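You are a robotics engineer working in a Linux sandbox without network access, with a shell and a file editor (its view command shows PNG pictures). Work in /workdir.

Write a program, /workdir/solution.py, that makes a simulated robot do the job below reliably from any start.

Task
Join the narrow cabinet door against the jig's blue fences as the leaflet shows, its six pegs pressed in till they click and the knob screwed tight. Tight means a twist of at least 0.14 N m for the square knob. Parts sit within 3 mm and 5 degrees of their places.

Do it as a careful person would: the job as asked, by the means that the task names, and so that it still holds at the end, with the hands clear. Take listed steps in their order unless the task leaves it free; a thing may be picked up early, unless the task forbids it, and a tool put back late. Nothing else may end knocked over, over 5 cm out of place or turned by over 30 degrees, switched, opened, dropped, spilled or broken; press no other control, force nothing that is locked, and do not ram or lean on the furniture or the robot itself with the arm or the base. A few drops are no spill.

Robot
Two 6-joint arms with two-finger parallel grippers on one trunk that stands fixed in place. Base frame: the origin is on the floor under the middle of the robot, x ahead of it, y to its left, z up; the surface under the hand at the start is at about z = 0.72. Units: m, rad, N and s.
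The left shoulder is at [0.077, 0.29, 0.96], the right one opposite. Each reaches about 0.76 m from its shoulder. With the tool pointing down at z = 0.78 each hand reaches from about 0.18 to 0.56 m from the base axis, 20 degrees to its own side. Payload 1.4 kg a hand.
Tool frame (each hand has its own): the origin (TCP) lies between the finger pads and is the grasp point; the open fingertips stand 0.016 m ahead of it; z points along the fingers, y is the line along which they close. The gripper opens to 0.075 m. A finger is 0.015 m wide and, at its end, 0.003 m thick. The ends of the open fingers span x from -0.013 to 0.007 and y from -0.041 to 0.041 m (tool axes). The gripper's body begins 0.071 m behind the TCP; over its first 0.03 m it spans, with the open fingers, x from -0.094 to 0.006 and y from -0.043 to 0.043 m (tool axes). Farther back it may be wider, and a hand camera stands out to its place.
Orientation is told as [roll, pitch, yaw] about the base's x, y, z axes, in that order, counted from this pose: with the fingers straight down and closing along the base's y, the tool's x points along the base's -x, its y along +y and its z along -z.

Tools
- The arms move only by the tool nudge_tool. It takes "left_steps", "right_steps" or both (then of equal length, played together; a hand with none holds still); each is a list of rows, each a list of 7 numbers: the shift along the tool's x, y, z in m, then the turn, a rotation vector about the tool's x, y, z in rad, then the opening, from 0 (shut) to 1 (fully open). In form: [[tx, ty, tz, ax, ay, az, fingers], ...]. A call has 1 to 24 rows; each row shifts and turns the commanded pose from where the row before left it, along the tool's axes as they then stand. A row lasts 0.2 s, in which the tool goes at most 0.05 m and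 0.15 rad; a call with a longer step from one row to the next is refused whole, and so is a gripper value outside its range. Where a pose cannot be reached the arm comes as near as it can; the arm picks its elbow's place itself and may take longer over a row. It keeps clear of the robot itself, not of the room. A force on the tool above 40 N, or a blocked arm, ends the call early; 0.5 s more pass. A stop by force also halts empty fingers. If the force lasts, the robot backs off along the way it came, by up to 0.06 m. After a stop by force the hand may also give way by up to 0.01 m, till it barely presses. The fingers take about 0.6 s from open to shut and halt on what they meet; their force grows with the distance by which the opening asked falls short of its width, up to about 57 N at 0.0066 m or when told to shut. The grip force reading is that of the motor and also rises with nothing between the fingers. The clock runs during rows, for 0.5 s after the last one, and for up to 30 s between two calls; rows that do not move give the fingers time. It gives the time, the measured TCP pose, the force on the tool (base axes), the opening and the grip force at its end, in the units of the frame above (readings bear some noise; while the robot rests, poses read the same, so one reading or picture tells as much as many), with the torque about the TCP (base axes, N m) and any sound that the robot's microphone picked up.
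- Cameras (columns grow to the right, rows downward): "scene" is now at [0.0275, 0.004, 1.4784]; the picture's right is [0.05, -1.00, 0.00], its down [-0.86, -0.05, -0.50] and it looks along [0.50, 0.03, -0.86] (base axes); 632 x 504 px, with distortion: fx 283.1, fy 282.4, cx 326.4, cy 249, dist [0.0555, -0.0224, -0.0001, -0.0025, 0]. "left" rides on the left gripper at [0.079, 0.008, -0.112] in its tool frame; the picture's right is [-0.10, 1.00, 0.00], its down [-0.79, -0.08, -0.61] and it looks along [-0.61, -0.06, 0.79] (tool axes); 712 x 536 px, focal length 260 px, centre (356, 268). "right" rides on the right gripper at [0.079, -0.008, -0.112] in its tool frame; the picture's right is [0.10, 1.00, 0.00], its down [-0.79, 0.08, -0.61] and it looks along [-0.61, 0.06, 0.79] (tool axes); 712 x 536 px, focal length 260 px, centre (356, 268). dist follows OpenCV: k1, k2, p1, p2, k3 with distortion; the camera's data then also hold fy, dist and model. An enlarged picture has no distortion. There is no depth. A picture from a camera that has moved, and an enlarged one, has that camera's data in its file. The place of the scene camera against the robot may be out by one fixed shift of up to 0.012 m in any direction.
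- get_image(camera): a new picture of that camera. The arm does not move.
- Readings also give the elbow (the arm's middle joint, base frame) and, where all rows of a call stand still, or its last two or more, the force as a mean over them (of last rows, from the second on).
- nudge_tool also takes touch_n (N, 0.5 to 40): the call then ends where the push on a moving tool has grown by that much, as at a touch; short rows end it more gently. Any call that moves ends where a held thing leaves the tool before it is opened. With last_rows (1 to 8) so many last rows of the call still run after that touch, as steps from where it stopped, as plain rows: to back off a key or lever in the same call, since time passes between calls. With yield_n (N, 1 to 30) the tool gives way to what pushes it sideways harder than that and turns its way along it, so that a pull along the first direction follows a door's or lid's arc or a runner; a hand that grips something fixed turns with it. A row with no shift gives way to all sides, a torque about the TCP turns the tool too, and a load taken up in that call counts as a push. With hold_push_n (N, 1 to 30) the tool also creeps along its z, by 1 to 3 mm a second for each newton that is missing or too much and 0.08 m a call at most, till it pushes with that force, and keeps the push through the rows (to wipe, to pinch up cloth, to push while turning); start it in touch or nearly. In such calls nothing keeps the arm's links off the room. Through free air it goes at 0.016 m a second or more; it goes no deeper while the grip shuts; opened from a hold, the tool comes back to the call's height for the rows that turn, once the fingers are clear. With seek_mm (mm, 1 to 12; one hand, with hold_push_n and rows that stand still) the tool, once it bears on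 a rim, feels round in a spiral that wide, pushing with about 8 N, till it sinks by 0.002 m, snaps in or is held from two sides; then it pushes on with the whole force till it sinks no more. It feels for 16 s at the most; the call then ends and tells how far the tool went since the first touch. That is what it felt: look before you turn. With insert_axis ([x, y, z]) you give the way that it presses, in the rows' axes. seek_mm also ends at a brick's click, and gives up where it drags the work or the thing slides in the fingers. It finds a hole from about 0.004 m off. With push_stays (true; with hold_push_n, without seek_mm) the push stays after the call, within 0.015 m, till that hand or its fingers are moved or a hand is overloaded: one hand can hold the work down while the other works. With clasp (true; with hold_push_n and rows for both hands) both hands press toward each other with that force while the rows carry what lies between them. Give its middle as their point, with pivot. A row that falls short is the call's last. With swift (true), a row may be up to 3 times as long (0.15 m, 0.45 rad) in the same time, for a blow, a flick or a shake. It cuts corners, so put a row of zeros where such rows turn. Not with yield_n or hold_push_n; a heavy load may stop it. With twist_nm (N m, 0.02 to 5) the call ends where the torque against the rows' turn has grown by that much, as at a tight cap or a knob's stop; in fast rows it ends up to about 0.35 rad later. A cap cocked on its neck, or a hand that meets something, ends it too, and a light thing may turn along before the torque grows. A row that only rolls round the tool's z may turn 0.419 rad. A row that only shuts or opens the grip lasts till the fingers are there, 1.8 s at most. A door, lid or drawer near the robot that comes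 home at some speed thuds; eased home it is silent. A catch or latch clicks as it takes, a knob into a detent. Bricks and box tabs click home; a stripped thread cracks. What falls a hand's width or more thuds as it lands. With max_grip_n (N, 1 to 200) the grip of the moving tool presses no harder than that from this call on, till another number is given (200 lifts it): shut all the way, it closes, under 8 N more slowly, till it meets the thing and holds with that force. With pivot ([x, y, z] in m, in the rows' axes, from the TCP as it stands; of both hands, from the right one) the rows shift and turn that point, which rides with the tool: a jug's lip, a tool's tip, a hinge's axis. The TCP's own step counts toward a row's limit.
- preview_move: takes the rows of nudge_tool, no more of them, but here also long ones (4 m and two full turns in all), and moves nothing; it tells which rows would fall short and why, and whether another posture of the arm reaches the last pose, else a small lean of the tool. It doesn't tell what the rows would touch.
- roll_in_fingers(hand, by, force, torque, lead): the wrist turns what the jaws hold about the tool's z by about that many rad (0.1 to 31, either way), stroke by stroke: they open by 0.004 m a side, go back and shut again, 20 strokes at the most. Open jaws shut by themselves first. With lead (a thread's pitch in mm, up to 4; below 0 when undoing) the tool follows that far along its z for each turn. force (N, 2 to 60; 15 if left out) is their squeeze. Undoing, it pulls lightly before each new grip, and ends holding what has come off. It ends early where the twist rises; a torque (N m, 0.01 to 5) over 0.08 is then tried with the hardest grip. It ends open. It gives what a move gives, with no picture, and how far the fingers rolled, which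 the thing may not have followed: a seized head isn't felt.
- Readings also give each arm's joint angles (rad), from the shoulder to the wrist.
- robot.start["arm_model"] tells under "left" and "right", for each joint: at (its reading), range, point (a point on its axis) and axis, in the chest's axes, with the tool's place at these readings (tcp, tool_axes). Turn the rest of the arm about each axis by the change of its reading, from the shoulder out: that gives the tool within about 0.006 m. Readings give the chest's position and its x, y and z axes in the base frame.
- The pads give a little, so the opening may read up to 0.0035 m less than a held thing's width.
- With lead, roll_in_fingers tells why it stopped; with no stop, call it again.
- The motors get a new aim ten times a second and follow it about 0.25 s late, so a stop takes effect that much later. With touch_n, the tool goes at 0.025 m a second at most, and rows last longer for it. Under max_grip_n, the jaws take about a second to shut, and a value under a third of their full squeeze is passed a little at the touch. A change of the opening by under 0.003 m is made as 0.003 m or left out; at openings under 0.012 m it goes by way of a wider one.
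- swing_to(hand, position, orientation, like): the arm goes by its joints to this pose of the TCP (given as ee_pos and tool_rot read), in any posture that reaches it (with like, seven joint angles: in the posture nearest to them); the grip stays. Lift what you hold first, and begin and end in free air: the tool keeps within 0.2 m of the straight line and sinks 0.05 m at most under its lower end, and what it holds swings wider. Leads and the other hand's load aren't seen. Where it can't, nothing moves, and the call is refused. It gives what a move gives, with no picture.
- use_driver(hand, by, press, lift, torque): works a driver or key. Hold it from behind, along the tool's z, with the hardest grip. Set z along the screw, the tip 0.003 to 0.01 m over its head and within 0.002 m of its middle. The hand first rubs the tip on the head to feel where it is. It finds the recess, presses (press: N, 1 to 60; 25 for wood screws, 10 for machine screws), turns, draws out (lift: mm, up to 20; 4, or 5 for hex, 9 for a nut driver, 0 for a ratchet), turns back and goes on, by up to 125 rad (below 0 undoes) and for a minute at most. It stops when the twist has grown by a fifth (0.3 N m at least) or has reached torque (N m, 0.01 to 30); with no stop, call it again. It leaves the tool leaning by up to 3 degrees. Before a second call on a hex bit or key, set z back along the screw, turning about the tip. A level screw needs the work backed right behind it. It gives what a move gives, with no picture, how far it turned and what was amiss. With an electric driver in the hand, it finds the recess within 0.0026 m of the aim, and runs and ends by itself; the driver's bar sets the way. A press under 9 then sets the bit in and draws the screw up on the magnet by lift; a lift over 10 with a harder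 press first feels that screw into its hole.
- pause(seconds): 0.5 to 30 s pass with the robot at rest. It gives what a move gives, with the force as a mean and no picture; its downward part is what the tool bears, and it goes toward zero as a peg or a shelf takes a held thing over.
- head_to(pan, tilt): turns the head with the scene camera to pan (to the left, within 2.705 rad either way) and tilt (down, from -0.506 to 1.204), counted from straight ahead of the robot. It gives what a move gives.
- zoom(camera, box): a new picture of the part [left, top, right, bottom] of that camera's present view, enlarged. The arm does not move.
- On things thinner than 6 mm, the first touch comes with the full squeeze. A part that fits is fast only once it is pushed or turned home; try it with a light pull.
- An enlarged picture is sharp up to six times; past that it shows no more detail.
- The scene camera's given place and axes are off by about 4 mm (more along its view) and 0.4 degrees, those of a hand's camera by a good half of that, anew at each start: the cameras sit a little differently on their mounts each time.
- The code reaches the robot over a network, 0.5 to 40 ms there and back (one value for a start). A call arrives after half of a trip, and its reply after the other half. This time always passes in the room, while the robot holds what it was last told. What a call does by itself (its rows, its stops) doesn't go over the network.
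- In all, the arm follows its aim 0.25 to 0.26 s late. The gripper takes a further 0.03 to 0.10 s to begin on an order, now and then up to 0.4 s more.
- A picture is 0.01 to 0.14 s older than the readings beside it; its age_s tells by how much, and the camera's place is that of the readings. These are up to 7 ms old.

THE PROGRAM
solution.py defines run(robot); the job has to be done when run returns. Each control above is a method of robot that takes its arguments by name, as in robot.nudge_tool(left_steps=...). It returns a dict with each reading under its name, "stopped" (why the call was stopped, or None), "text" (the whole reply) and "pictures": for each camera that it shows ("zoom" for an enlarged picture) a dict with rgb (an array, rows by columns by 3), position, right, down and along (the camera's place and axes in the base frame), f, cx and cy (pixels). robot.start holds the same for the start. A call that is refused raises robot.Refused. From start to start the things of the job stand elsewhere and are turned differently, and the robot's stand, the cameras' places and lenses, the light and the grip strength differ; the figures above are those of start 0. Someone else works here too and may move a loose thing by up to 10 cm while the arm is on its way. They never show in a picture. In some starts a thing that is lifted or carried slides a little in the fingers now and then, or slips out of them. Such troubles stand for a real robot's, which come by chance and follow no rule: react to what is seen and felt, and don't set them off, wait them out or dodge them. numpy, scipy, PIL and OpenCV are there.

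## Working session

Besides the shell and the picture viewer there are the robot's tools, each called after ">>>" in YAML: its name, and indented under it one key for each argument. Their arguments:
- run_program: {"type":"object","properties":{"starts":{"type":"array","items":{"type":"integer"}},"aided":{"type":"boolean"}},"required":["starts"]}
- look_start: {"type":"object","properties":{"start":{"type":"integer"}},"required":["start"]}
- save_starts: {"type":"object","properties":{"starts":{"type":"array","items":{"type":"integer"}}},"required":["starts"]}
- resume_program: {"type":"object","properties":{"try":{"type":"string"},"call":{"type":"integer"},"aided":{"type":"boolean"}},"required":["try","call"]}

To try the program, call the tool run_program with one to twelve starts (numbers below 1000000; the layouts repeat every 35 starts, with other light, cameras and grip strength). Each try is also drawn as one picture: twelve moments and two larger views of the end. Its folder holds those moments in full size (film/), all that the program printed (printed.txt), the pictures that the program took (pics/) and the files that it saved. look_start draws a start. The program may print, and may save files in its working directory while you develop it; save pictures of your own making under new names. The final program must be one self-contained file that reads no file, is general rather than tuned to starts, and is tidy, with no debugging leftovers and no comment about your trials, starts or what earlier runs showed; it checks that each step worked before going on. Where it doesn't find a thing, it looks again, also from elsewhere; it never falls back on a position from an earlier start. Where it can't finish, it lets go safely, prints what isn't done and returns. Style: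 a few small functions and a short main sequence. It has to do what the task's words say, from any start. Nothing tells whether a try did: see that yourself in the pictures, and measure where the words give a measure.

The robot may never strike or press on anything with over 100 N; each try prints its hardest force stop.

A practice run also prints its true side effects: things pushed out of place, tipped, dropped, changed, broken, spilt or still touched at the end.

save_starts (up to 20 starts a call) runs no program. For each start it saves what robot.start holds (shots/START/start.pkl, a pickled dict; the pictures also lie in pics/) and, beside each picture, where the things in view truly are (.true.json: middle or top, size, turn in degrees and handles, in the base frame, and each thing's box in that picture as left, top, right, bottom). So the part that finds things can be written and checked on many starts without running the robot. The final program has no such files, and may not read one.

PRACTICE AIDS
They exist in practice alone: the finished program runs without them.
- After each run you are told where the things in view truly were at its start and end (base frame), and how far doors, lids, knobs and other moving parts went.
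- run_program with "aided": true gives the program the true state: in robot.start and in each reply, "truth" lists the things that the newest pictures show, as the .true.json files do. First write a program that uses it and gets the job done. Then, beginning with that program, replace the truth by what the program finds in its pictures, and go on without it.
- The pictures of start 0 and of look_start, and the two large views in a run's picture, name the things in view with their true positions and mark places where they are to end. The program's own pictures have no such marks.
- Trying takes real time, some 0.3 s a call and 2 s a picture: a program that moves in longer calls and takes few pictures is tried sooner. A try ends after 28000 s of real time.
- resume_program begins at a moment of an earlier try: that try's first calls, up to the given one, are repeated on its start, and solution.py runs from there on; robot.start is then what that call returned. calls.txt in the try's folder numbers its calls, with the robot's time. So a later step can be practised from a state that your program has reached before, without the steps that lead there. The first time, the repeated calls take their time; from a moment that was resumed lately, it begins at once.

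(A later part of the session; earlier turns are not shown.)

>>> run_program:
  starts: [228,220,221,236,211,212,214,215,217,218,219,222]
  aided: false

```text
start 228: the program ran to its end; ended at 2933 s after 2167 calls; force stops 0; side effects: none; picture: runs/055_start228/film.png
truly, at the start (base frame, m): door stile middle [0.417, 0.142, 0.729], turned -90.0 degrees; door stile middle [0.353, 0.107, 0.729], turned 89.0 degrees; door rail middle [0.529, 0.469, 0.729], turned -89.0 degrees; door rail middle [0.368, 0.387, 0.729], turned -115.0 degrees; knob rail middle [0.527, 0.373, 0.735], turned 114.0 degrees; raised panel middle [0.544, -0.364, 0.729], turned 12.0 degrees; raised panel middle [0.383, -0.176, 0.729], turned -100.0 degrees; walnut peg middle [0.498, -0.11, 0.727], turned 102.0 degrees; walnut peg middle [0.471, -0.192, 0.727], turned -141.0 degrees; walnut peg middle [0.384, -0.272, 0.727], turned 173.0 degrees; walnut peg middle [0.742, -0.101, 0.727], turned 73.0 degrees; walnut peg middle [0.703, -0.142, 0.727], turned 20.0 degrees; square knob middle [0.629, 0.439, 0.732], turned 93.0 degrees; peg holder middle [0.575, -0.18, 0.729], turned -90.0 degrees
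truly, at the end (base frame, m): door stile middle [0.604, 0.109, 0.741], turned -90.0 degrees; door stile middle [0.516, 0.11, 0.741], turned 90.0 degrees; door rail middle [0.56, 0.109, 0.741], turned 90.0 degrees; door rail middle [0.56, 0.254, 0.741], turned -90.0 degrees; knob rail middle [0.56, -0.036, 0.747], turned 90.0 degrees; raised panel middle [0.56, 0.037, 0.741], turned 90.0 degrees; raised panel middle [0.56, 0.182, 0.741], turned -90.0 degrees; walnut peg middle [0.525, -0.035, 0.75], turned -61.0 degrees; walnut peg middle [0.595, 0.109, 0.751], turned -164.0 degrees; walnut peg middle [0.595, -0.036, 0.75], turned -148.0 degrees; walnut peg middle [0.525, 0.255, 0.75], turned -15.0 degrees; walnut peg middle [0.595, 0.254, 0.75], turned 102.0 degrees; walnut peg middle [0.525, 0.11, 0.751], turned -165.0 degrees; square knob middle [0.56, -0.036, 0.764], turned 61.0 degrees
truly, parts that move: right hall chest top drawer slides from 0 (shut) to 250 (open) mm: 0 at the start, 0 to 0 on the way, 0 at the end
done

start 220: the program ran to its end; ended at 1801 s after 1384 calls; force stops 0; side effects: none; picture: runs/055_start220/film.png
truly, at the start (base frame, m): door stile middle [0.361, 0.06, 0.729], turned -90.0 degrees; door stile middle [0.28, 0.18, 0.729], turned 89.0 degrees; door rail middle [0.38, 0.316, 0.729], turned 39.0 degrees; door rail middle [0.61, 0.347, 0.729], turned 38.0 degrees; knob rail middle [0.533, 0.44, 0.735], turned -91.0 degrees; raised panel middle [0.297, -0.24, 0.729], turned 65.0 degrees; raised panel middle [0.396, -0.233, 0.729], turned -95.0 degrees; walnut peg middle [0.457, -0.165, 0.727], turned -154.0 degrees; walnut peg middle [0.502, -0.218, 0.737], turned -92.0 degrees; walnut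 peg middle [0.384, -0.344, 0.727], turned 155.0 degrees; walnut peg middle [0.731, -0.2, 0.727], turned -3.0 degrees; walnut peg middle [0.628, -0.252, 0.727], turned -19.0 degrees; walnut peg middle [0.742, -0.297, 0.727], turned -82.0 degrees; square knob middle [0.517, 0.377, 0.732], turned 9.0 degrees; peg holder middle [0.527, -0.219, 0.729], turned -92.0 degrees; leaflet middle [0.719, 0.044, 0.853], turned -93.0 degrees
truly, at the end (base frame, m): door stile middle [0.554, 0.06, 0.741], turned -90.0 degrees; door stile middle [0.465, 0.06, 0.741], turned 90.0 degrees; door rail middle [0.51, 0.205, 0.741], turned 90.0 degrees; door rail middle [0.51, 0.06, 0.741], turned -90.0 degrees; knob rail middle [0.51, -0.085, 0.747], turned 90.0 degrees; raised panel middle [0.51, 0.133, 0.741], turned 90.0 degrees; raised panel middle [0.51, -0.013, 0.741], turned -90.0 degrees; walnut peg middle [0.545, 0.06, 0.751], turned -150.0 degrees; walnut peg middle [0.545, -0.085, 0.75], turned -76.0 degrees; walnut peg middle [0.474, -0.085, 0.751], turned -136.0 degrees; walnut peg middle [0.474, 0.06, 0.751], turned -130.0 degrees; walnut peg middle [0.545, 0.205, 0.75], turned 47.0 degrees; square knob middle [0.517, 0.377, 0.732], turned 9.0 degrees; peg holder middle [0.529, -0.219, 0.729], turned -92.0 degrees; leaflet middle [0.719, 0.044, 0.853], turned -93.0 degrees
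truly, parts that move: right hall chest top drawer slides from 0 (shut) to 250 (open) mm: 0 at the start, 0 to 0 on the way, 0 at the end
FAILED Trouble(Trouble('the peg is not where it was'))

start 221: the program ran to its end; ended at 2032 s after 1554 calls; force stops 0; side effects: none; picture: runs/055_start221/film.png
truly, at the start (base frame, m): door stile middle [0.261, 0.06, 0.729], turned -90.0 degrees; door stile middle [0.188, 0.034, 0.729], turned 90.0 degrees; door rail middle [0.229, 0.41, 0.729], turned -64.0 degrees; door rail middle [0.219, 0.308, 0.729], turned -90.0 degrees; knob rail middle [0.369, 0.368, 0.735], turned -52.0 degrees; raised panel middle [0.28, -0.362, 0.729], turned 91.0 degrees; raised panel middle [0.403, -0.418, 0.729], turned -129.0 degrees; walnut peg middle [0.299, -0.11, 0.731], turned 168.0 degrees; walnut peg middle [0.357, -0.233, 0.727], turned 94.0 degrees; walnut peg middle [0.253, -0.172, 0.727], turned 48.0 degrees; walnut peg middle [0.476, -0.14, 0.727], turned -27.0 degrees; walnut peg middle [0.465, -0.239, 0.737], turned -89.0 degrees; walnut peg middle [0.465, -0.285, 0.737], turned -89.0 degrees; square knob middle [0.478, 0.338, 0.732], turned -93.0 degrees; peg holder middle [0.44, -0.24, 0.729], turned -89.0 degrees; leaflet middle [0.648, 0.063, 0.853], turned -102.0 degrees
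truly, at the end (base frame, m): door stile middle [0.454, -0.067, 0.741], turned -90.0 degrees; door stile middle [0.365, -0.068, 0.741], turned 90.0 degrees; door rail middle [0.41, 0.077, 0.741], turned -90.0 degrees; door rail middle [0.41, -0.068, 0.741], turned -89.0 degrees; knob rail middle [0.409, -0.213, 0.747], turned -89.0 degrees; raised panel middle [0.41, -0.14, 0.741], turned -89.0 degrees; raised panel middle [0.41, 0.005, 0.741], turned -90.0 degrees; walnut peg middle [0.374, -0.068, 0.75], turned 42.0 degrees; walnut peg middle [0.445, -0.067, 0.751], turned -133.0 degrees; walnut peg middle [0.445, 0.078, 0.751], turned -135.0 degrees; walnut peg middle [0.288, -0.203, 0.727], turned 178.0 degrees; walnut peg middle [0.445, -0.212, 0.751], turned -56.0 degrees; walnut peg middle [0.374, -0.213, 0.751], turned -88.0 degrees; square knob middle [0.478, 0.338, 0.732], turned -93.0 degrees; small teal t-shirt middle [0.387, -0.661, 0.746], its own corners (two of the hem, then the upper outer ends) [[0.405, -0.669, 0.721], [0.371, -0.61, 0.721], [0.349, -0.574, 0.725], [0.453, -0.734, 0.721]], the middle of its top edge [0.387, -0.546, 0.721], 24% lying open
FAILED Trouble(Trouble('the stile is not where it should be'))

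start 236: the program ran to its end; ended at 2594 s after 1902 calls; force stops 0; side effects: none; picture: runs/055_start236/film.png
truly, at the start (base frame, m): door stile middle [0.408, -0.008, 0.729], turned -91.0 degrees; door stile middle [0.329, 0.0, 0.729], turned 91.0 degrees; door rail middle [0.427, 0.294, 0.729], turned 103.0 degrees; door rail middle [0.401, 0.228, 0.729], turned -90.0 degrees; knob rail middle [0.541, 0.317, 0.735], turned -104.0 degrees; raised panel middle [0.351, -0.273, 0.729], turned -89.0 degrees; raised panel middle [0.455, -0.365, 0.729], turned -177.0 degrees; walnut peg middle [0.513, -0.183, 0.727], turned 108.0 degrees; walnut peg middle [0.501, -0.291, 0.727], turned 118.0 degrees; walnut peg middle [0.423, -0.265, 0.727], turned -7.0 degrees; walnut peg middle [0.657, -0.216, 0.727], turned -102.0 degrees; walnut peg middle [0.548, -0.403, 0.727], turned 144.0 degrees; square knob middle [0.583, 0.247, 0.732], turned -173.0 degrees; small teal t-shirt middle [0.537, -0.711, 0.746], its own corners (two of the hem, then the upper outer ends) [[0.555, -0.719, 0.721], [0.521, -0.66, 0.721], [0.499, -0.624, 0.725], [0.603, -0.784, 0.721]], the middle of its top edge [0.537, -0.596, 0.721], 24% lying open
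truly, at the end (base frame, m): door stile middle [0.604, 0.01, 0.741], turned -90.0 degrees; door stile middle [0.516, 0.009, 0.741], turned 90.0 degrees; door rail middle [0.56, 0.155, 0.741], turned 90.0 degrees; door rail middle [0.56, 0.01, 0.741], turned -90.0 degrees; knob rail middle [0.56, -0.135, 0.747], turned -90.0 degrees; raised panel middle [0.56, -0.063, 0.741], turned -90.0 degrees; raised panel middle [0.56, 0.082, 0.741], turned -90.0 degrees; walnut peg middle [0.595, 0.155, 0.75], turned 136.0 degrees; walnut peg middle [0.595, 0.01, 0.751], turned 106.0 degrees; walnut peg middle [0.525, -0.136, 0.75], turned -88.0 degrees; walnut peg middle [0.525, 0.154, 0.75], turned 74.0 degrees; walnut peg middle [0.595, -0.135, 0.751], turned -65.0 degrees; walnut peg middle [0.525, 0.009, 0.751], turned -163.0 degrees; square knob middle [0.56, -0.135, 0.764], turned 135.0 degrees
done

start 211: the program ran to its end; ended at 2625 s after 1912 calls; force stops 0; side effects: none; picture: runs/055_start211/film.png
truly, at the start (base frame, m): door stile middle [0.365, 0.084, 0.729], turned -88.0 degrees; door stile middle [0.292, 0.078, 0.729], turned 86.0 degrees; door rail middle [0.306, 0.455, 0.729], turned 23.0 degrees; door rail middle [0.313, 0.331, 0.729], turned 179.0 degrees; knob rail middle [0.403, 0.358, 0.735], turned 38.0 degrees; raised panel middle [0.647, -0.318, 0.729], turned -133.0 degrees; raised panel middle [0.319, -0.181, 0.729], turned 40.0 degrees; walnut peg middle [0.423, -0.126, 0.727], turned 111.0 degrees; walnut peg middle [0.462, -0.189, 0.727], turned -80.0 degrees; walnut peg middle [0.43, -0.266, 0.727], turned -115.0 degrees; walnut peg middle [0.495, -0.1, 0.727], turned -14.0 degrees; walnut peg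 middle [0.619, -0.16, 0.737], turned -72.0 degrees; walnut peg middle [0.633, -0.203, 0.737], turned -72.0 degrees; square knob middle [0.426, 0.462, 0.732], turned -118.0 degrees; peg holder middle [0.596, -0.167, 0.729], turned -72.0 degrees; leaflet middle [0.743, 0.154, 0.853], turned -98.0 degrees
truly, at the end (base frame, m): door stile middle [0.554, 0.11, 0.741], turned -90.0 degrees; door stile middle [0.466, 0.109, 0.741], turned 90.0 degrees; door rail middle [0.51, 0.255, 0.741], turned -89.0 degrees; door rail middle [0.51, 0.11, 0.741], turned 91.0 degrees; knob rail middle [0.51, -0.035, 0.747], turned 90.0 degrees; raised panel middle [0.51, 0.182, 0.741], turned -90.0 degrees; raised panel middle [0.51, 0.037, 0.741], turned 90.0 degrees; walnut peg middle [0.545, 0.255, 0.75], turned 91.0 degrees; walnut peg middle [0.475, 0.109, 0.751], turned -158.0 degrees; walnut peg middle [0.545, 0.11, 0.75], turned -135.0 degrees; walnut peg middle [0.475, 0.254, 0.75], turned 76.0 degrees; walnut peg middle [0.545, -0.035, 0.75], turned -46.0 degrees; walnut peg middle [0.475, -0.036, 0.75], turned -56.0 degrees; square knob middle [0.51, -0.035, 0.764], turned 150.0 degrees; small teal t-shirt middle [0.487, -0.611, 0.746], its own corners (two of the hem, then the upper outer ends) [[0.505, -0.619, 0.721], [0.471, -0.56, 0.721], [0.449, -0.524, 0.725], [0.553, -0.684, 0.721]], the middle of its top edge [0.487, -0.496, 0.721], 24% lying open
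done

start 212: the program ran to its end; ended at 2122 s after 1524 calls; force stops 0; side effects: none; picture: runs/055_start212/film.png
truly, at the start (base frame, m): door stile middle [0.367, -0.023, 0.729], turned -92.0 degrees; door stile middle [0.282, 0.015, 0.729], turned 89.0 degrees; door rail middle [0.43, 0.319, 0.729], turned 26.0 degrees; door rail middle [0.304, 0.281, 0.729], turned -141.0 degrees; knob rail middle [0.424, 0.232, 0.735], turned -89.0 degrees; raised panel middle [0.387, -0.257, 0.729], turned 21.0 degrees; raised panel middle [0.423, -0.399, 0.729], turned 171.0 degrees; walnut peg middle [0.496, -0.225, 0.737], turned -92.0 degrees; walnut peg middle [0.494, -0.271, 0.737], turned -92.0 degrees; walnut peg middle [0.493, -0.317, 0.737], turned -92.0 degrees; walnut peg middle [0.642, -0.266, 0.727], turned 32.0 degrees; walnut peg middle [0.655, -0.225, 0.727], turned 140.0 degrees; square knob middle [0.625, 0.267, 0.732], turned 172.0 degrees; peg holder middle [0.519, -0.271, 0.729], turned -92.0 degrees
truly, at the end (base frame, m): door stile middle [0.554, 0.009, 0.741], turned -90.0 degrees; door stile middle [0.466, 0.009, 0.741], turned 90.0 degrees; door rail middle [0.51, 0.154, 0.741], turned 90.0 degrees; door rail middle [0.51, 0.009, 0.741], turned -90.0 degrees; knob rail middle [0.51, -0.136, 0.747], turned -90.0 degrees; raised panel middle [0.51, -0.064, 0.741], turned 90.0 degrees; raised panel middle [0.51, 0.081, 0.741], turned -90.0 degrees; walnut peg middle [0.475, -0.136, 0.75], turned -92.0 degrees; walnut peg middle [0.545, -0.136, 0.75], turned -80.0 degrees; walnut peg middle [0.545, 0.009, 0.75], turned -95.0 degrees; walnut peg middle [0.545, 0.154, 0.75], turned 75.0 degrees; walnut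 peg middle [0.475, 0.009, 0.75], turned 167.0 degrees; walnut peg middle [0.475, 0.154, 0.751], turned 117.0 degrees; square knob middle [0.51, -0.136, 0.764], turned 137.0 degrees
done

start 214: the program ran to its end; ended at 3142 s after 2313 calls; force stops 0; side effects: none; picture: runs/055_start214/film.png
truly, at the start (base frame, m): door stile middle [0.381, 0.097, 0.729], turned -92.0 degrees; door stile middle [0.297, 0.119, 0.729], turned 94.0 degrees; door rail middle [0.355, 0.435, 0.729], turned -38.0 degrees; door rail middle [0.452, 0.331, 0.729], turned 85.0 degrees; knob rail middle [0.506, 0.425, 0.735], turned -120.0 degrees; raised panel middle [0.37, -0.171, 0.729], turned -174.0 degrees; raised panel middle [0.419, -0.326, 0.729], turned -16.0 degrees; walnut peg middle [0.358, -0.107, 0.727], turned 104.0 degrees; walnut peg middle [0.457, -0.156, 0.727], turned 156.0 degrees; walnut peg middle [0.536, -0.283, 0.727], turned 123.0 degrees; walnut peg middle [0.578, -0.09, 0.727], turned -68.0 degrees; walnut peg middle [0.622, -0.232, 0.727], turned -41.0 degrees; walnut peg middle [0.676, -0.283, 0.727], turned -155.0 degrees; square knob middle [0.601, 0.332, 0.732], turned -133.0 degrees; peg holder middle [0.525, -0.18, 0.729], turned -90.0 degrees; leaflet middle [0.729, 0.042, 0.853], turned -94.0 degrees
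truly, at the end (base frame, m): door stile middle [0.554, 0.11, 0.741], turned -90.0 degrees; door stile middle [0.466, 0.109, 0.741], turned 90.0 degrees; door rail middle [0.51, 0.255, 0.741], turned -90.0 degrees; door rail middle [0.51, 0.11, 0.741], turned 90.0 degrees; knob rail middle [0.51, -0.035, 0.747], turned -90.0 degrees; raised panel middle [0.51, 0.182, 0.741], turned 90.0 degrees; raised panel middle [0.51, 0.037, 0.741], turned 90.0 degrees; walnut peg middle [0.545, 0.11, 0.75], turned 163.0 degrees; walnut peg middle [0.475, -0.036, 0.75], turned -61.0 degrees; walnut peg middle [0.475, 0.109, 0.75], turned -88.0 degrees; walnut peg middle [0.545, -0.035, 0.75], turned -178.0 degrees; walnut peg middle [0.545, 0.255, 0.75], turned 90.0 degrees; walnut peg middle [0.475, 0.254, 0.751], turned 106.0 degrees; square knob middle [0.51, -0.035, 0.764], turned 136.0 degrees; small teal t-shirt middle [0.487, -0.611, 0.746], its own corners (two of the hem, then the upper outer ends) [[0.505, -0.619, 0.721], [0.471, -0.56, 0.721], [0.449, -0.524, 0.725], [0.553, -0.684, 0.721]], the middle of its top edge [0.487, -0.496, 0.721], 24% lying open
truly, parts that move: right hall chest top drawer slides from 0 (shut) to 250 (open) mm: 0 at the start, 0 to 0 on the way, 0 at the end
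done

start 215: the program ran to its end; ended at 2267 s after 1605 calls; force stops 0; side effects: none; picture: runs/055_start215/film.png
truly, at the start (base frame, m): door stile middle [0.32, 0.007, 0.729], turned -91.0 degrees; door stile middle [0.225, -0.01, 0.729], turned 90.0 degrees; door rail middle [0.42, 0.281, 0.729], turned -44.0 degrees; door rail middle [0.265, 0.259, 0.729], turned -29.0 degrees; knob rail middle [0.578, 0.349, 0.735], turned 70.0 degrees; raised panel middle [0.28, -0.321, 0.729], turned 94.0 degrees; raised panel middle [0.42, -0.433, 0.729], turned -153.0 degrees; walnut peg middle [0.45, -0.234, 0.737], turned -90.0 degrees; walnut peg middle [0.45, -0.28, 0.737], turned -90.0 degrees; walnut peg middle [0.385, -0.238, 0.727], turned 105.0 degrees; walnut peg middle [0.584, -0.211, 0.727], turned -178.0 degrees; walnut peg middle [0.548, -0.288, 0.727], turned 45.0 degrees; walnut peg middle [0.574, -0.331, 0.727], turned -166.0 degrees; square knob middle [0.541, 0.279, 0.732], turned 90.0 degrees; peg holder middle [0.475, -0.28, 0.729], turned -90.0 degrees
truly, at the end (base frame, m): door stile middle [0.504, 0.01, 0.741], turned -90.0 degrees; door stile middle [0.416, 0.01, 0.741], turned 90.0 degrees; door rail middle [0.46, 0.155, 0.741], turned -90.0 degrees; door rail middle [0.46, 0.01, 0.741], turned -90.0 degrees; knob rail middle [0.46, -0.135, 0.747], turned -90.0 degrees; raised panel middle [0.46, -0.063, 0.741], turned -90.0 degrees; raised panel middle [0.46, 0.082, 0.741], turned -90.0 degrees; walnut peg middle [0.495, -0.135, 0.751], turned -60.0 degrees; walnut peg middle [0.425, -0.135, 0.751], turned -47.0 degrees; walnut peg middle [0.495, 0.01, 0.75], turned -60.0 degrees; walnut peg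 middle [0.425, 0.155, 0.75], turned 62.0 degrees; walnut peg middle [0.495, 0.155, 0.751], turned 133.0 degrees; walnut peg middle [0.425, 0.01, 0.751], turned -92.0 degrees; square knob middle [0.46, -0.135, 0.764], turned 45.0 degrees; small teal t-shirt middle [0.437, -0.711, 0.746], its own corners (two of the hem, then the upper outer ends) [[0.455, -0.719, 0.721], [0.421, -0.66, 0.721], [0.399, -0.624, 0.725], [0.503, -0.784, 0.721]], the middle of its top edge [0.437, -0.596, 0.721], 24% lying open
truly, parts that move: right hall chest top drawer slides from 0 (shut) to 250 (open) mm: 0 at the start, 0 to 0 on the way, 0 at the end
done

start 217: the program ran to its end; ended at 4171 s after 2906 calls; force stops 0; side effects: none; picture: runs/055_start217/film.png
truly, at the start (base frame, m): door stile middle [0.362, -0.038, 0.729], turned -90.0 degrees; door stile middle [0.294, -0.082, 0.729], turned 91.0 degrees; door rail middle [0.56, 0.301, 0.729], turned 54.0 degrees; door rail middle [0.291, 0.202, 0.729], turned 35.0 degrees; knob rail middle [0.347, 0.316, 0.735], turned 12.0 degrees; raised panel middle [0.309, -0.426, 0.729], turned -103.0 degrees; raised panel middle [0.416, -0.465, 0.729], turned 73.0 degrees; walnut peg middle [0.311, -0.309, 0.727], turned 138.0 degrees; walnut peg middle [0.375, -0.289, 0.727], turned -127.0 degrees; walnut peg middle [0.54, -0.454, 0.727], turned 0.0 degrees; walnut peg middle [0.549, -0.256, 0.727], turned 179.0 degrees; walnut peg middle [0.637, -0.312, 0.727], turned 87.0 degrees; walnut peg middle [0.652, -0.402, 0.727], turned 79.0 degrees; square knob middle [0.452, 0.215, 0.732], turned -15.0 degrees; peg holder middle [0.525, -0.33, 0.729], turned -90.0 degrees; small teal t-shirt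 middle [0.487, -0.761, 0.746], its own corners (two of the hem, then the upper outer ends) [[0.505, -0.769, 0.721], [0.471, -0.71, 0.721], [0.449, -0.674, 0.725], [0.553, -0.834, 0.721]], the middle of its top edge [0.487, -0.646, 0.721], 24% lying open
truly, at the end (base frame, m): door stile middle [0.554, -0.041, 0.741], turned -90.0 degrees; door stile middle [0.466, -0.04, 0.741], turned 90.0 degrees; door rail middle [0.51, -0.041, 0.741], turned -90.0 degrees; door rail middle [0.51, 0.104, 0.741], turned 90.0 degrees; knob rail middle [0.51, -0.186, 0.747], turned 90.0 degrees; raised panel middle [0.51, -0.113, 0.741], turned 90.0 degrees; raised panel middle [0.51, 0.032, 0.741], turned -90.0 degrees; walnut peg middle [0.475, -0.185, 0.75], turned 130.0 degrees; walnut peg middle [0.545, 0.104, 0.75], turned -60.0 degrees; walnut peg middle [0.545, -0.186, 0.75], turned -91.0 degrees; walnut peg middle [0.475, 0.105, 0.751], turned -75.0 degrees; walnut peg middle [0.475, -0.04, 0.75], turned 151.0 degrees; walnut peg middle [0.545, -0.041, 0.75], turned 134.0 degrees; square knob middle [0.51, -0.186, 0.764], turned -180.0 degrees
truly, parts that move: right hall chest top drawer slides from 0 (shut) to 250 (open) mm: 0 at the start, 0 to 0 on the way, 0 at the end
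done

start 218: the program ran to its end; ended at 2401 s after 1702 calls; force stops 0; side effects: none; picture: runs/055_start218/film.png
truly, at the start (base frame, m): door stile middle [0.368, 0.089, 0.729], turned -88.0 degrees; door stile middle [0.283, 0.072, 0.729], turned 91.0 degrees; door rail middle [0.287, 0.383, 0.729], turned 21.0 degrees; door rail middle [0.38, 0.435, 0.729], turned -172.0 degrees; knob rail middle [0.495, 0.38, 0.735], turned 104.0 degrees; raised panel middle [0.302, -0.227, 0.729], turned -76.0 degrees; raised panel middle [0.423, -0.176, 0.729], turned -87.0 degrees; walnut peg middle [0.492, -0.127, 0.737], turned -85.0 degrees; walnut peg middle [0.495, -0.173, 0.737], turned -85.0 degrees; walnut peg middle [0.493, -0.323, 0.727], turned -22.0 degrees; walnut peg middle [0.666, -0.141, 0.727], turned -164.0 degrees; walnut peg middle [0.593, -0.236, 0.727], turned -89.0 degrees; walnut peg middle [0.633, -0.328, 0.727], turned -11.0 degrees; square knob middle [0.616, 0.434, 0.732], turned -109.0 degrees; small teal t-shirt middle [0.487, -0.611, 0.746], its own corners (two of the hem, then the upper outer ends) [[0.505, -0.619, 0.721], [0.471, -0.56, 0.721], [0.449, -0.524, 0.725], [0.553, -0.684, 0.721]], the middle of its top edge [0.487, -0.496, 0.721], 24% lying open; peg holder middle [0.52, -0.171, 0.729], turned -85.0 degrees
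truly, at the end (base frame, m): door stile middle [0.554, 0.11, 0.741], turned -90.0 degrees; door stile middle [0.466, 0.109, 0.741], turned 90.0 degrees; door rail middle [0.51, 0.11, 0.741], turned 90.0 degrees; door rail middle [0.51, 0.255, 0.741], turned -90.0 degrees; knob rail middle [0.51, -0.035, 0.747], turned 90.0 degrees; raised panel middle [0.51, 0.182, 0.741], turned -90.0 degrees; raised panel middle [0.51, 0.037, 0.741], turned -90.0 degrees; walnut peg middle [0.545, -0.035, 0.75], turned -103.0 degrees; walnut peg middle [0.475, -0.036, 0.75], turned -72.0 degrees; walnut peg middle [0.475, 0.109, 0.751], turned 144.0 degrees; walnut peg middle [0.475, 0.254, 0.75], turned 71.0 degrees; walnut peg middle [0.545, 0.255, 0.75], turned 121.0 degrees; walnut peg middle [0.545, 0.11, 0.75], turned 164.0 degrees; square knob middle [0.51, -0.035, 0.764], turned 151.0 degrees; small teal t-shirt middle [0.487, -0.611, 0.746], its own corners (two of the hem, then the upper outer ends) [[0.505, -0.619, 0.721], [0.471, -0.56, 0.721], [0.449, -0.524, 0.725], [0.553, -0.684, 0.721]], the middle of its top edge [0.487, -0.496, 0.721], 24% lying open
truly, parts that move: right hall chest top drawer slides from 0 (shut) to 250 (open) mm: 0 at the start, 0 to 0 on the way, 0 at the end
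done

start 219: the program ran to its end; ended at 2322 s after 1710 calls; force stops 0; side effects: none; picture: runs/055_start219/film.png
truly, at the start (base frame, m): door stile middle [0.364, -0.036, 0.729], turned -92.0 degrees; door stile middle [0.276, -0.025, 0.729], turned 89.0 degrees; door rail middle [0.301, 0.246, 0.729], turned -104.0 degrees; door rail middle [0.472, 0.239, 0.729], turned -3.0 degrees; knob rail middle [0.665, 0.237, 0.735], turned -161.0 degrees; raised panel middle [0.286, -0.293, 0.729], turned -52.0 degrees; raised panel middle [0.402, -0.332, 0.729], turned -104.0 degrees; walnut peg middle [0.388, -0.229, 0.727], turned 169.0 degrees; walnut peg middle [0.5, -0.33, 0.737], turned -90.0 degrees; walnut peg middle [0.462, -0.39, 0.727], turned 157.0 degrees; walnut peg middle [0.523, -0.234, 0.727], turned -56.0 degrees; walnut peg middle [0.58, -0.325, 0.727], turned 39.0 degrees; walnut peg middle [0.732, -0.325, 0.727], turned -103.0 degrees; square knob middle [0.532, 0.267, 0.732], turned 117.0 degrees; peg holder middle [0.525, -0.33, 0.729], turned -90.0 degrees; right hall chest top drawer middle [0.628, 0.7, 0.705], slid to 0.0 (shut 0.0, open 0.25)
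truly, at the end (base frame, m): door stile middle [0.554, -0.04, 0.741], turned -90.0 degrees; door stile middle [0.466, -0.04, 0.741], turned 90.0 degrees; door rail middle [0.51, 0.105, 0.741], turned -90.0 degrees; door rail middle [0.51, -0.04, 0.741], turned -90.0 degrees; knob rail middle [0.51, -0.185, 0.747], turned 90.0 degrees; raised panel middle [0.51, -0.113, 0.741], turned 90.0 degrees; raised panel middle [0.509, 0.032, 0.741], turned -90.0 degrees; walnut peg middle [0.475, -0.04, 0.751], turned 121.0 degrees; walnut peg middle [0.545, -0.185, 0.751], turned -74.0 degrees; walnut peg middle [0.545, -0.04, 0.75], turned -78.0 degrees; walnut peg middle [0.475, -0.185, 0.751], turned -105.0 degrees; walnut peg middle [0.545, 0.105, 0.751], turned 118.0 degrees; walnut peg middle [0.474, 0.105, 0.75], turned 57.0 degrees; square knob middle [0.51, -0.185, 0.764], turned 45.0 degrees
truly, parts that move: right hall chest top drawer slides from 0 (shut) to 250 (open) mm: 0 at the start, 0 to 0 on the way, 0 at the end
done

start 222: the program ran to its end; ended at 2668 s after 1967 calls; force stops 0; side effects: none; picture: runs/055_start222/film.png
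truly, at the start (base frame, m): door stile middle [0.307, 0.062, 0.729], turned -90.0 degrees; door stile middle [0.233, 0.135, 0.729], turned 86.0 degrees; door rail middle [0.424, 0.336, 0.729], turned 61.0 degrees; door rail middle [0.311, 0.363, 0.729], turned 138.0 degrees; knob rail middle [0.57, 0.405, 0.735], turned -74.0 degrees; raised panel middle [0.332, -0.376, 0.729], turned 157.0 degrees; raised panel middle [0.29, -0.198, 0.729], turned 79.0 degrees; walnut peg middle [0.463, -0.139, 0.727], turned 6.0 degrees; walnut peg middle [0.45, -0.23, 0.737], turned -90.0 degrees; walnut peg middle [0.552, -0.349, 0.727], turned -3.0 degrees; walnut peg middle [0.619, -0.138, 0.727], turned 143.0 degrees; walnut peg middle [0.605, -0.182, 0.727], turned -40.0 degrees; square knob middle [0.567, 0.327, 0.732], turned -163.0 degrees; peg holder middle [0.475, -0.23, 0.729], turned -90.0 degrees
truly, at the end (base frame, m): door stile middle [0.504, 0.059, 0.741], turned -90.0 degrees; door stile middle [0.416, 0.06, 0.741], turned 90.0 degrees; door rail middle [0.46, 0.205, 0.741], turned 90.0 degrees; door rail middle [0.46, 0.06, 0.741], turned 90.0 degrees; knob rail middle [0.46, -0.085, 0.747], turned -90.0 degrees; raised panel middle [0.46, -0.013, 0.741], turned -90.0 degrees; raised panel middle [0.46, 0.132, 0.741], turned 90.0 degrees; walnut peg middle [0.425, -0.085, 0.751], turned 123.0 degrees; walnut peg middle [0.495, -0.086, 0.75], turned -91.0 degrees; walnut peg middle [0.495, 0.059, 0.751], turned -167.0 degrees; walnut peg middle [0.425, 0.205, 0.75], turned 151.0 degrees; walnut peg middle [0.425, 0.06, 0.751], turned -125.0 degrees; walnut peg middle [0.495, 0.204, 0.75], turned 108.0 degrees; square knob middle [0.46, -0.085, 0.764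], turned 135.0 degrees; small teal t-shirt middle [0.437, -0.661, 0.746], its own corners (two of the hem, then the upper outer ends) [[0.455, -0.669, 0.721], [0.421, -0.61, 0.721], [0.399, -0.574, 0.725], [0.503, -0.734, 0.721]], the middle of its top edge [0.437, -0.546, 0.721], 24% lying open
truly, parts that move: right hall chest top drawer slides from 0 (shut) to 250 (open) mm: 0 at the start, 0 to 0 on the way, 0 at the end
done
```

```bash
cd /workdir && cat sm.sh && bash sm.sh 055 2>&1 | cut -c1-260 | head -90
```

```text
#!/bin/bash
# sm.sh NNN [starts] : events per start
r=$1; shift
for d in $(if [ $# -gt 0 ]; then for s in $@; do echo runs/${r}_start$s; done; else ls -dv runs/${r}_*; fi); do
 echo "== $(basename $d) $(grep -h missing $d/log.txt | head -1 | grep -o "missing \[[^]]*\]" | grep -v '\[\]')"
 grep -v "^ " $d/log.txt | grep "DONE\|TROUBLE\|left the tool\|thud\|FINAL\|crack\|passed its limit" | sed -E "s/^\[([0-9]+)\] DONE ([0-9]+).*/<\2>/; s/.*left the tool.*/SLIP/; s/.*heard: thud.*/thud/; s/^\[([0-9]+)\] TROUBLE ([a-z_]+) < ([a-z_]+).* [A-Za-z]+\((.*)\)/\1:\2<\3 \4/; s/.*passed its limit at ([0-9]+) N.*/FORCE\1/" | tr '\n' ' ' | sed -E 's/(<[0-9]+> )+(<[0-9]+>)/\2/g' | cut -c1-${W:-700}; echo
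done
== 055_start211 
<13> [1912] FINAL [[-0.7, -0.3, 0.0], [-1.4, -1.1, 0.2], [-1.3, -1.2, 0.0], [-1.5, -0.9, 0.2], [-0.9, -0.9, 0.1], [-0.9, -0.5, 0.1], [-0.6, -1.1, 0.0]] 

== 055_start212 
<4> 357:reach_round<close_on "the fingers don't get round the knob rail" <13> [1524] FINAL [[-0.8, -1.6, -0.0], [-0.9, -1.5, -0.0], [-0.8, -1.8, -0.1], [-0.8, -1.5, 0.0], [-0.9, -1.1, 0.1], [-0.8, -1.4, -0.1], [-0.3, -0.9, 0.0]] 

== 055_start214 
<1> SLIP 188:lose<send 'the panel has slipped out of the fingers' <2> SLIP 264:lose<send 'the rail has slipped out of the fingers' <4> 555:slide_home<join 'the knob rail does not go home' <7> 1054:fit_in<set_peg 'the peg does not go into its place' <13> [2313]

== 055_start215 
<13> [1605] FINAL [[-0.7, -0.3, 0.0], [-1.1, -0.8, 0.1], [-0.8, -0.7, 0.1], [-1.0, -0.6, 0.1], [-0.9, -0.4, 0.0], [-1.0, -0.4, 0.1], [-0.3, -0.9, -0.0]] 

== 055_start217 
<1> SLIP 167:lose<send 'the panel has slipped out of the fingers' <8> 797:peg_height<set_peg 'the peg is not in its hole' 816:peg_height<set_peg 'the peg is not in its hole' 834:peg_height<set_peg 'the peg is not in its hole' <10> 1198:reach_round<close_on "th

== 055_start218 
<0> SLIP 112:lose<send 'the rail has slipped out of the fingers' <2> SLIP 252:lose<send 'the rail has slipped out of the fingers' <9> 825:find_outline<find_peg_again 'the peg is not where it was' <12> 1345:knob_height<stroke 'the knob is not on its stud' <13> 

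== 055_start219 
<0> 91:find_again<pick 'the rail is not where it was' <13> [1710] FINAL [[-0.9, -0.3, 0.0], [-1.7, -0.8, 0.0], [-1.3, -1.3, 0.1], [-1.4, -0.6, 0.1], [-1.3, -0.6, 0.1], [-0.9, -0.4, 0.1], [-0.9, -0.1, 0.1]] 

== 055_start220 
<11> 1132:find_outline<find_peg_again 'the peg is not where it was' 1166:draw_out<fetch "the peg can't be taken" 1183:draw_out<fetch "the peg can't be taken" 1199:draw_out<fetch "the peg can't be taken" 1224:find_outline<find_peg_again 'the peg is not where it

== 055_start221 missing ['stile']
33:find_again<pick 'the stile is not where it was' <0> 122:reach_round<close_on "the fingers don't get round the rail" 137:reach_round<close_on "the fingers don't get round the rail" <11> 1444:bring_over<fit_in 'the stile is not where it was' 1464:inspect<squa

== 055_start222 
<11> 1318:peg_height<set_peg 'the peg is not in its hole' SLIP 1354:lose<send 'the peg has slipped out of the fingers' 1436:peg_height<set_peg 'the peg is not in its hole' <13> [1967] FINAL [[-0.8, -1.1, 0.0], [-1.0, -1.1, -0.0], [-0.5, -1.2, 0.0], [-0.9, -1.0

== 055_start228 
<1> 159:find_again<pick 'the panel is not where it was' <2> SLIP 256:lose<send 'the rail has slipped out of the fingers' <13> [2167] FINAL [[-0.9, -1.1, 0.0], [-1.3, -1.4, 0.0], [-1.1, -1.1, -0.0], [-1.1, -1.2, 0.0], [-1.2, -0.6, 0.0], [-1.0, -0.8, 0.1], [-0.4

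== 055_start236 
<13> [1902] FINAL [[-0.8, -0.2, 0.0], [-1.3, -0.8, 0.1], [-0.8, -1.1, 0.1], [-1.3, -0.6, 0.1], [-0.7, -0.4, 0.2], [-0.8, -0.5, 0.0], [-0.5, -1.0, 0.0]] 
```

```bash
cd /workdir && W=1500 bash sm.sh 055 221 220 217; grep -v '^\[[0-9]*\]   press' runs/055_start221/log.txt | awk -F'[][]' '$2>=1395' | cut -c1-210 | head -70
```

```text
== 055_start221 missing ['stile']
33:find_again<pick 'the stile is not where it was' <0> 122:reach_round<close_on "the fingers don't get round the rail" 137:reach_round<close_on "the fingers don't get round the rail" <11> 1444:bring_over<fit_in 'the stile is not where it was' 1464:inspect<square_up 'the stile is not where it should be' 1471:inspect<square_up 'the stile is not where it should be' 1478:inspect<square_up 'the stile is not where it should be' 1485:inspect<square_up 'the stile is not where it should be' 1492:inspect<square_up 'the stile is not where it should be' 1499:inspect<square_up 'the stile is not where it should be' 1506:inspect<square_up 'the stile is not where it should be' 1513:inspect<square_up 'the stile is not where it should be' 1520:inspect<square_up 'the stile is not where it should be' 1527:inspect<square_up 'the stile is not where it should be' 1554:inspect<square_up 'the stile is not where it should be' 

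== 055_start220 
<11> 1132:find_outline<find_peg_again 'the peg is not where it was' 1166:draw_out<fetch "the peg can't be taken" 1183:draw_out<fetch "the peg can't be taken" 1199:draw_out<fetch "the peg can't be taken" 1224:find_outline<find_peg_again 'the peg is not where it was' 1247:find_outline<find_peg_again 'the peg is not where it was' 1270:find_outline<find_peg_again 'the peg is not where it was' 1293:find_outline<find_peg_again 'the peg is not where it was' 1310:draw_out<fetch "the peg can't be taken" 1338:find_outline<find_peg_again 'the peg is not where it was' 1361:find_outline<find_peg_again 'the peg is not where it was' 1384:find_outline<find_peg_again 'the peg is not where it was' 

== 055_start217 
<1> SLIP 167:lose<send 'the panel has slipped out of the fingers' <8> 797:peg_height<set_peg 'the peg is not in its hole' 816:peg_height<set_peg 'the peg is not in its hole' 834:peg_height<set_peg 'the peg is not in its hole' <10> 1198:reach_round<close_on "the fingers don't get round the peg" 1271:reach_round<close_on "the fingers don't get round the peg" <12> SLIP 1672:lose<send 'the knob has slipped out of the fingers' 1887:draw_out<fetch "the knob can't be taken" 2060:draw_out<fetch "the knob can't be taken" 2317:fetch<fit_in 'the knob could not be brought into reach' 2659:knob_height<stroke 'the knob is not on its stud' 2733:knob_height<stroke 'the knob is not on its stud' <13> [2906] FINAL [[-1.1, -1.4, -0.1], [-0.7, -1.5, -0.1], [-1.1, -1.4, -0.1], [-1.2, -1.2, -0.1], [-1.2, -0.8, -0.2], [-1.4, -0.9, -0.1], [-0.5, -0.7, -0.1]] 

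[1395] o191 hold peg 0.95 w12.5 [ 0.  -0.1  0.   0.1 -0.8 -0.2]
[1398] o192 look right 0.82 arm [ 1.  -0.7 -0.7 -0.1 -0.1  0. ] stile 0.88 [-0.4 -1.4  0.1]
[1399] o193 hold peg 0.84 w12.5 [-0.1  0.1 -0.1  0.  -0.3 -0.1]
[1404] o194 look right 0.82 arm [-0.2  0.3  0.3  0.3 -0.1  0.1] stile 0.86 [-0.3  0.1 -0.1]
[1416] depth peg 59 0 [-1.23 -2.37  1.95] [-2.  -2.2  7.3]
[1419] o195 look right 0.30 arm [-0.6 -0.2 -0.8 -0.1  0.   0. ] stile 0.09 [-0.7  0.8  0. ]
[1420] o196 hold peg 0.78 w12.5 [ 0.1 -0.   0.1  0.1  0.  -0.3]
[1444] o197 look right 0.40 arm [ 0.2 -0.2 -2.2 -0.1  0.1  0.1] stile 0.13 [-1.  -2.4  0.1]
[1444] TROUBLE bring_over < fit_in < set_peg < go_on < attempt Trouble('the stile is not where it was')
[1447] o198 hold peg 0.62 w12.5 [ 1.7  0.2  1.1 -0.   1.1  0. ]
[1448] o199 look right 0.40 arm [-0.8 -0.4  0.1  0.1 -0.  -0.2]
[1453] put right peg [ 0.29 -0.2   0.73] miss [-1.3 -1.4  0.8 -0.8  1.1 -0.1] [0.4 3.7 8.2]
[1463] o200 found, missing [] [('knob', 0.77, 0)]
[1464] o201 inspect stile 0.47 0.56 [ 0.1 -0.1 -0.3]
[1464] TROUBLE inspect < square_up < set_peg < go_on < attempt Trouble('the stile is not where it should be')
[1470] o202 found, missing [] [('knob', 0.77, 0)]
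[1471] o203 inspect stile 0.43 0.58 [ 0.1 -0.1 -0.3]
[1471] TROUBLE inspect < square_up < set_peg < go_on < attempt Trouble('the stile is not where it should be')
[1478] o204 inspect stile 0.45 0.57 [ 0.1 -0.1 -0.3]
[1478] TROUBLE inspect < square_up < set_peg < go_on < attempt Trouble('the stile is not where it should be')
[1484] o205 found, missing [] [('knob', 0.77, 0)]
[1485] o206 inspect stile 0.49 0.58 [ 0.1 -0.1 -0.3]
[1485] TROUBLE inspect < square_up < set_peg < go_on < attempt Trouble('the stile is not where it should be')
[1491] o207 found, missing [] [('knob', 0.77, 0)]
[1492] o208 inspect stile 0.50 0.58 [ 0.1 -0.1 -0.3]
[1492] TROUBLE inspect < square_up < set_peg < go_on < attempt Trouble('the stile is not where it should be')
[1499] o209 inspect stile 0.43 0.57 [ 0.1 -0.1 -0.3]
[1499] TROUBLE inspect < square_up < set_peg < go_on < attempt Trouble('the stile is not where it should be')
[1505] o210 found, missing [] [('knob', 0.77, 0)]
[1506] o211 inspect stile 0.48 0.57 [ 0.1 -0.1 -0.3]
[1506] TROUBLE inspect < square_up < set_peg < go_on < attempt Trouble('the stile is not where it should be')
[1512] o212 found, missing [] [('knob', 0.77, 0)]
[1513] o213 inspect stile 0.43 0.58 [ 0.1 -0.1 -0.3]
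[1513] TROUBLE inspect < square_up < set_peg < go_on < attempt Trouble('the stile is not where it should be')
[1520] o214 inspect stile 0.47 0.57 [ 0.1 -0.1 -0.3]
[1520] TROUBLE inspect < square_up < set_peg < go_on < attempt Trouble('the stile is not where it should be')
[1526] o215 found, missing [] [('knob', 0.77, 0)]
[1527] o216 inspect stile 0.47 0.57 [ 0.1 -0.1 -0.3]
[1527] TROUBLE inspect < square_up < set_peg < go_on < attempt Trouble('the stile is not where it should be')
[1533] o217 found, missing [] [('knob', 0.77, 0)]
[1534] o218 inspect stile 0.94 0.84 [ 0.1  0.1 -0.2]
[1534] offset door 3.435 [-126.94 -128.79] 0.571
[1536] o219 look right 0.83 arm [-0.8 -0.1  0.1 -0.1 -0.1  0.1] stile 0.78 [-0.2 -0.4  0. ]
[1548] beside right 10 [-4.99  0.94  0.26]
[1550] pushed [ 0.8  0.8  2.3  0.6  1.1 -0.6] [-4.  -0.4  4.4]
[1554] o220 inspect stile 0.45 0.56 [ 0.1 -0.1 -0.3]
[1554] TROUBLE inspect < square_up < set_peg < go_on < attempt Trouble('the stile is not where it should be')
[1554] Traceback (most recent call last):
```

```bash
cd /workdir && grep -v '^\[[0-9]*\]   press' runs/055_start220/log.txt | awk -F'[][]' '$2>=1075' | cut -c1-210 | head -100
```

```text
[1080]    > heard: snap
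[1080] clicked True [ 1.  -0.7 11. ]
[1083] DONE 11 1947
[1086] o145 inspect stile 0.90 0.89 [-0.2 -0.   0.1]
[1086] offset door 1.070 [-0.39 -0.8 ] -0.022
[1089] o146 look right 0.67 arm [-0.4  0.8 -0.1  0.   0.   0. ]
[1089] o147 peg 0.80 [ 0.5 -0.7  0.   0.   0.  -0.6]
[1096] o148 look right 0.83 arm [-0.2 -0.3  1.5  0.  -0.   0. ] peg 0.83 [-0.1  0.3 -1.7]
[1125] dragging [-1.04 -3.25 12.49] [-0.9  0.6  1.7]
[1126] drawn right peg 4 [-10.   -17.32   0.  ] 52 [-1.19 -4.03 11.6 ] [-2.9  1.1  1.1]
[1128] o149 look right 0.15 arm [-0.7 -0.2 -1.7 -0.   0.1 -0. ]
[1128] o150 peg 0.82 [ 0.4 18.3  0.   0.   0.   5. ]
[1130] o151 look right 0.00 arm [0. 0. 0. 0. 0. 0.]
[1130] o152 peg 0.47 [ 63.4  49.9   0.3 -11.  -43.1 -28.8]
[1132] o153 look right 0.00 arm [0. 0. 0. 0. 0. 0.] peg 0.00 [0. 0. 0.]
[1132] TROUBLE find_outline < find_peg_again < find_again < draw_out < fetch < fit_in < set_peg < go_on < attempt Trouble('the peg is not where it was')
[1140] o154 found, missing [] [('knob', 0.74, 0)]
[1141] o155 inspect stile 0.91 0.88 [-0.1 -0.1  0.1]
[1141] offset door 1.049 [-0.38 -0.81] -0.013
[1144] o156 look right 0.72 arm [-0.3  1.4  0.   0.1  0.   0. ]
[1144] o157 peg 0.80 [ 0.5 -1.3  0.   0.  -0.   4.7]
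[1151] o158 look right 0.79 arm [-0.6 -0.6  1.   0.  -0.   0. ] peg 0.79 [ 0.2  0.6 -1.6]
[1163] dragging [-2.83  0.22 11.19] [-2.9 -0.2  2.7]
[1164] drawn right peg 4 [ -0. -20.   0.] 52 [-3.2  -0.55 10.03] [-2.2  0.2  1.4]
[1166] o159 look right 0.15 arm [-0.6  0.1 -1.3 -0.   0.1 -0. ]
[1166] o160 peg 0.76 [  1.4  28.1   0.   -0.   -0.  -11.9]
[1166] TROUBLE draw_out < fetch < fit_in < set_peg < go_on < attempt Trouble("the peg can't be taken")
[1174] o161 found, missing ['peg'] [('knob', 0.74, 0)]
[1175] o162 inspect stile 0.90 0.88 [-0.1 -0.1  0.2]
[1175] offset door 1.041 [-0.37 -0.8 ] -0.013
[1177] o163 look right 0.88 arm [ 0.3  0.9 -0.5 -0.   0.1  0.1]
[1183] o164 found, missing [] [('knob', 0.74, 0)]
[1183] TROUBLE draw_out < fetch < fit_in < set_peg < go_on < attempt Trouble("the peg can't be taken")
[1191] o165 inspect stile 0.92 0.89 [-0.1 -0.1  0.1]
[1191] offset door 1.058 [-0.38 -0.8 ] -0.016
[1193] o166 look right 0.83 arm [ 0.   1.  -1.1  0.   0.1  0.1]
[1199] o167 found, missing [] [('knob', 0.74, 0)]
[1199] TROUBLE draw_out < fetch < fit_in < set_peg < go_on < attempt Trouble("the peg can't be taken")
[1206] o168 found, missing ['peg'] [('knob', 0.74, 0)]
[1207] o169 inspect stile 0.91 0.89 [-0.1 -0.1  0.1]
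[1207] offset door 1.048 [-0.38 -0.8 ] -0.013
[1209] o170 look right 0.83 arm [-0.1  0.9 -1.1  0.1  0.1  0.2]
[1215] o171 found, missing [] [('knob', 0.74, 0)]
[1219] o172 look right 0.27 arm [ 0.4 -0.3  0.2 -0.   0.   0. ]
[1219] o173 peg 0.52 [ 20.9 -46.4   0.   -0.    0.  -46.8]
[1219] plan peg right 33.125 15.901
[1222] o174 look right 0.03 arm [-0.4 -0.3 -1.2 -0.   0.  -0. ]
[1222] o175 peg 0.45 [ -10.8   44.3    0.    -0.     0.  -136.2]
[1224] o176 look right 0.03 arm [-0.3  0.  -0.6  0.   0.  -0. ] peg 0.03 [ 1.9 -0.3  2.9]
[1224] TROUBLE find_outline < find_peg_again < find_again < pick < fetch < fit_in < set_peg < go_on < attempt Trouble('the peg is not where it was')
[1232] o177 found, missing ['peg'] [('knob', 0.74, 0)]
[1233] o178 inspect stile 0.90 0.88 [-0.1 -0.1  0.1]
[1233] offset door 1.047 [-0.38 -0.81] -0.013
[1235] o179 look right 0.84 arm [-0.2  0.8 -1.   0.   0.1  0.1]
[1241] o180 found, missing [] [('knob', 0.74, 0)]
[1245] o181 look right 0.23 arm [ 0.4 -0.2  0.2 -0.   0.   0. ]
[1245] o182 peg 0.46 [ 19.3 -50.    0.    0.    0.  -16.9]
[1247] o183 look right 0.22 arm [ 0.7 -0.2  0.  -0.  -0.   0. ] peg 0.00 [0. 0. 0.]
[1247] TROUBLE find_outline < find_peg_again < find_again < draw_out < fetch < fit_in < set_peg < go_on < attempt Trouble('the peg is not where it was')
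[1256] o184 inspect stile 0.90 0.88 [-0.1 -0.1  0.1]
[1256] offset door 1.064 [-0.38 -0.8 ] -0.017
[1258] o185 look right 0.82 arm [ 0.   0.6 -0.8  0.   0.1  0.1]
[1264] o186 found, missing [] [('knob', 0.74, 0)]
[1268] o187 look right 0.28 arm [ 0.4 -0.1  0.  -0.  -0.   0. ]
[1268] o188 peg 0.45 [ 20.4 -49.    0.   -0.   -0.  -16.5]
[1270] o189 look right 0.30 arm [ 0.5  0.2 -0.4  0.  -0.  -0. ] peg 0.00 [0. 0. 0.]
[1270] TROUBLE find_outline < find_peg_again < find_again < draw_out < fetch < fit_in < set_peg < go_on < attempt Trouble('the peg is not where it was')
[1278] o190 found, missing ['peg'] [('knob', 0.74, 0)]
[1279] o191 inspect stile 0.91 0.89 [-0.1 -0.1  0.1]
[1279] offset door 1.025 [-0.38 -0.82] -0.010
[1281] o192 look right 0.82 arm [-0.1  0.8 -0.9  0.1  0.   0.1]
[1287] o193 found, missing [] [('knob', 0.74, 0)]
[1291] o194 look right 0.25 arm [ 0.4 -0.4  0.4 -0.   0.   0. ]
[1291] o195 peg 0.49 [ 22.2 -49.6   0.   -0.   -0.  -31. ]
[1293] o196 look right 0.22 arm [ 0.5 -0.2  0.  -0.  -0.   0. ] peg 0.00 [0. 0. 0.]
[1293] TROUBLE find_outline < find_peg_again < find_again < draw_out < fetch < fit_in < set_peg < go_on < attempt Trouble('the peg is not where it was')
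[1301] o197 found, missing ['peg'] [('knob', 0.74, 0)]
[1302] o198 inspect stile 0.91 0.89 [-0.1 -0.1  0.1]
[1302] offset door 1.047 [-0.38 -0.81] -0.013
[1304] o199 look right 0.81 arm [-0.2  0.7 -1.   0.   0.1  0.1]
[1310] o200 found, missing [] [('knob', 0.74, 0)]
[1310] TROUBLE draw_out < fetch < fit_in < set_peg < go_on < attempt Trouble("the peg can't be taken")
[1318] o201 inspect stile 0.91 0.89 [-0.1 -0.1  0.1]
[1318] offset door 1.074 [-0.38 -0.81] -0.018
[1320] o202 look right 0.83 arm [-0.1  0.9 -0.5  0.   0.1  0.1]
[1326] o203 found, missing [] [('knob', 0.74, 0)]
[1330] o204 look right 0.25 arm [ 0.3 -0.1  0.1 -0.  -0.   0. ]
[1330] o205 peg 0.52 [ 27.2 -51.    0.   -0.   -0.  -30.4]
[1330] plan peg right 60.936 43.818
[1333] o206 look right 0.10 arm [-0.   0.2 -0.1  0.  -0.   0. ]
[1333] o207 peg 0.53 [ -18.3   46.3    0.    -0.     0.  -166.2]
[1336] o208 look right 0.00 arm [0. 0. 0. 0. 0. 0.]
[1336] o209 peg 0.44 [  25.2   15.4   -2.   110.3  -29.8 -110.3]
[1338] o210 look right 0.00 arm [0. 0. 0. 0. 0. 0.] peg 0.00 [0. 0. 0.]
[1338] TROUBLE find_outline < find_peg_again < find_again < draw_out < fetch < fit_in < set_peg < go_on < attempt Trouble('the peg is not where it was')
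[1346] o211 found, missing ['peg'] [('knob', 0.74, 0)]
[1347] o212 inspect stile 0.92 0.89 [-0.1 -0.1  0.1]
[1347] offset door 1.059 [-0.37 -0.8 ] -0.015
[1349] o213 look right 0.83 arm [-0.2  0.1 -1.3  0.1  0.1  0. ]
[1355] o214 found, missing [] [('knob', 0.74, 0)]
```

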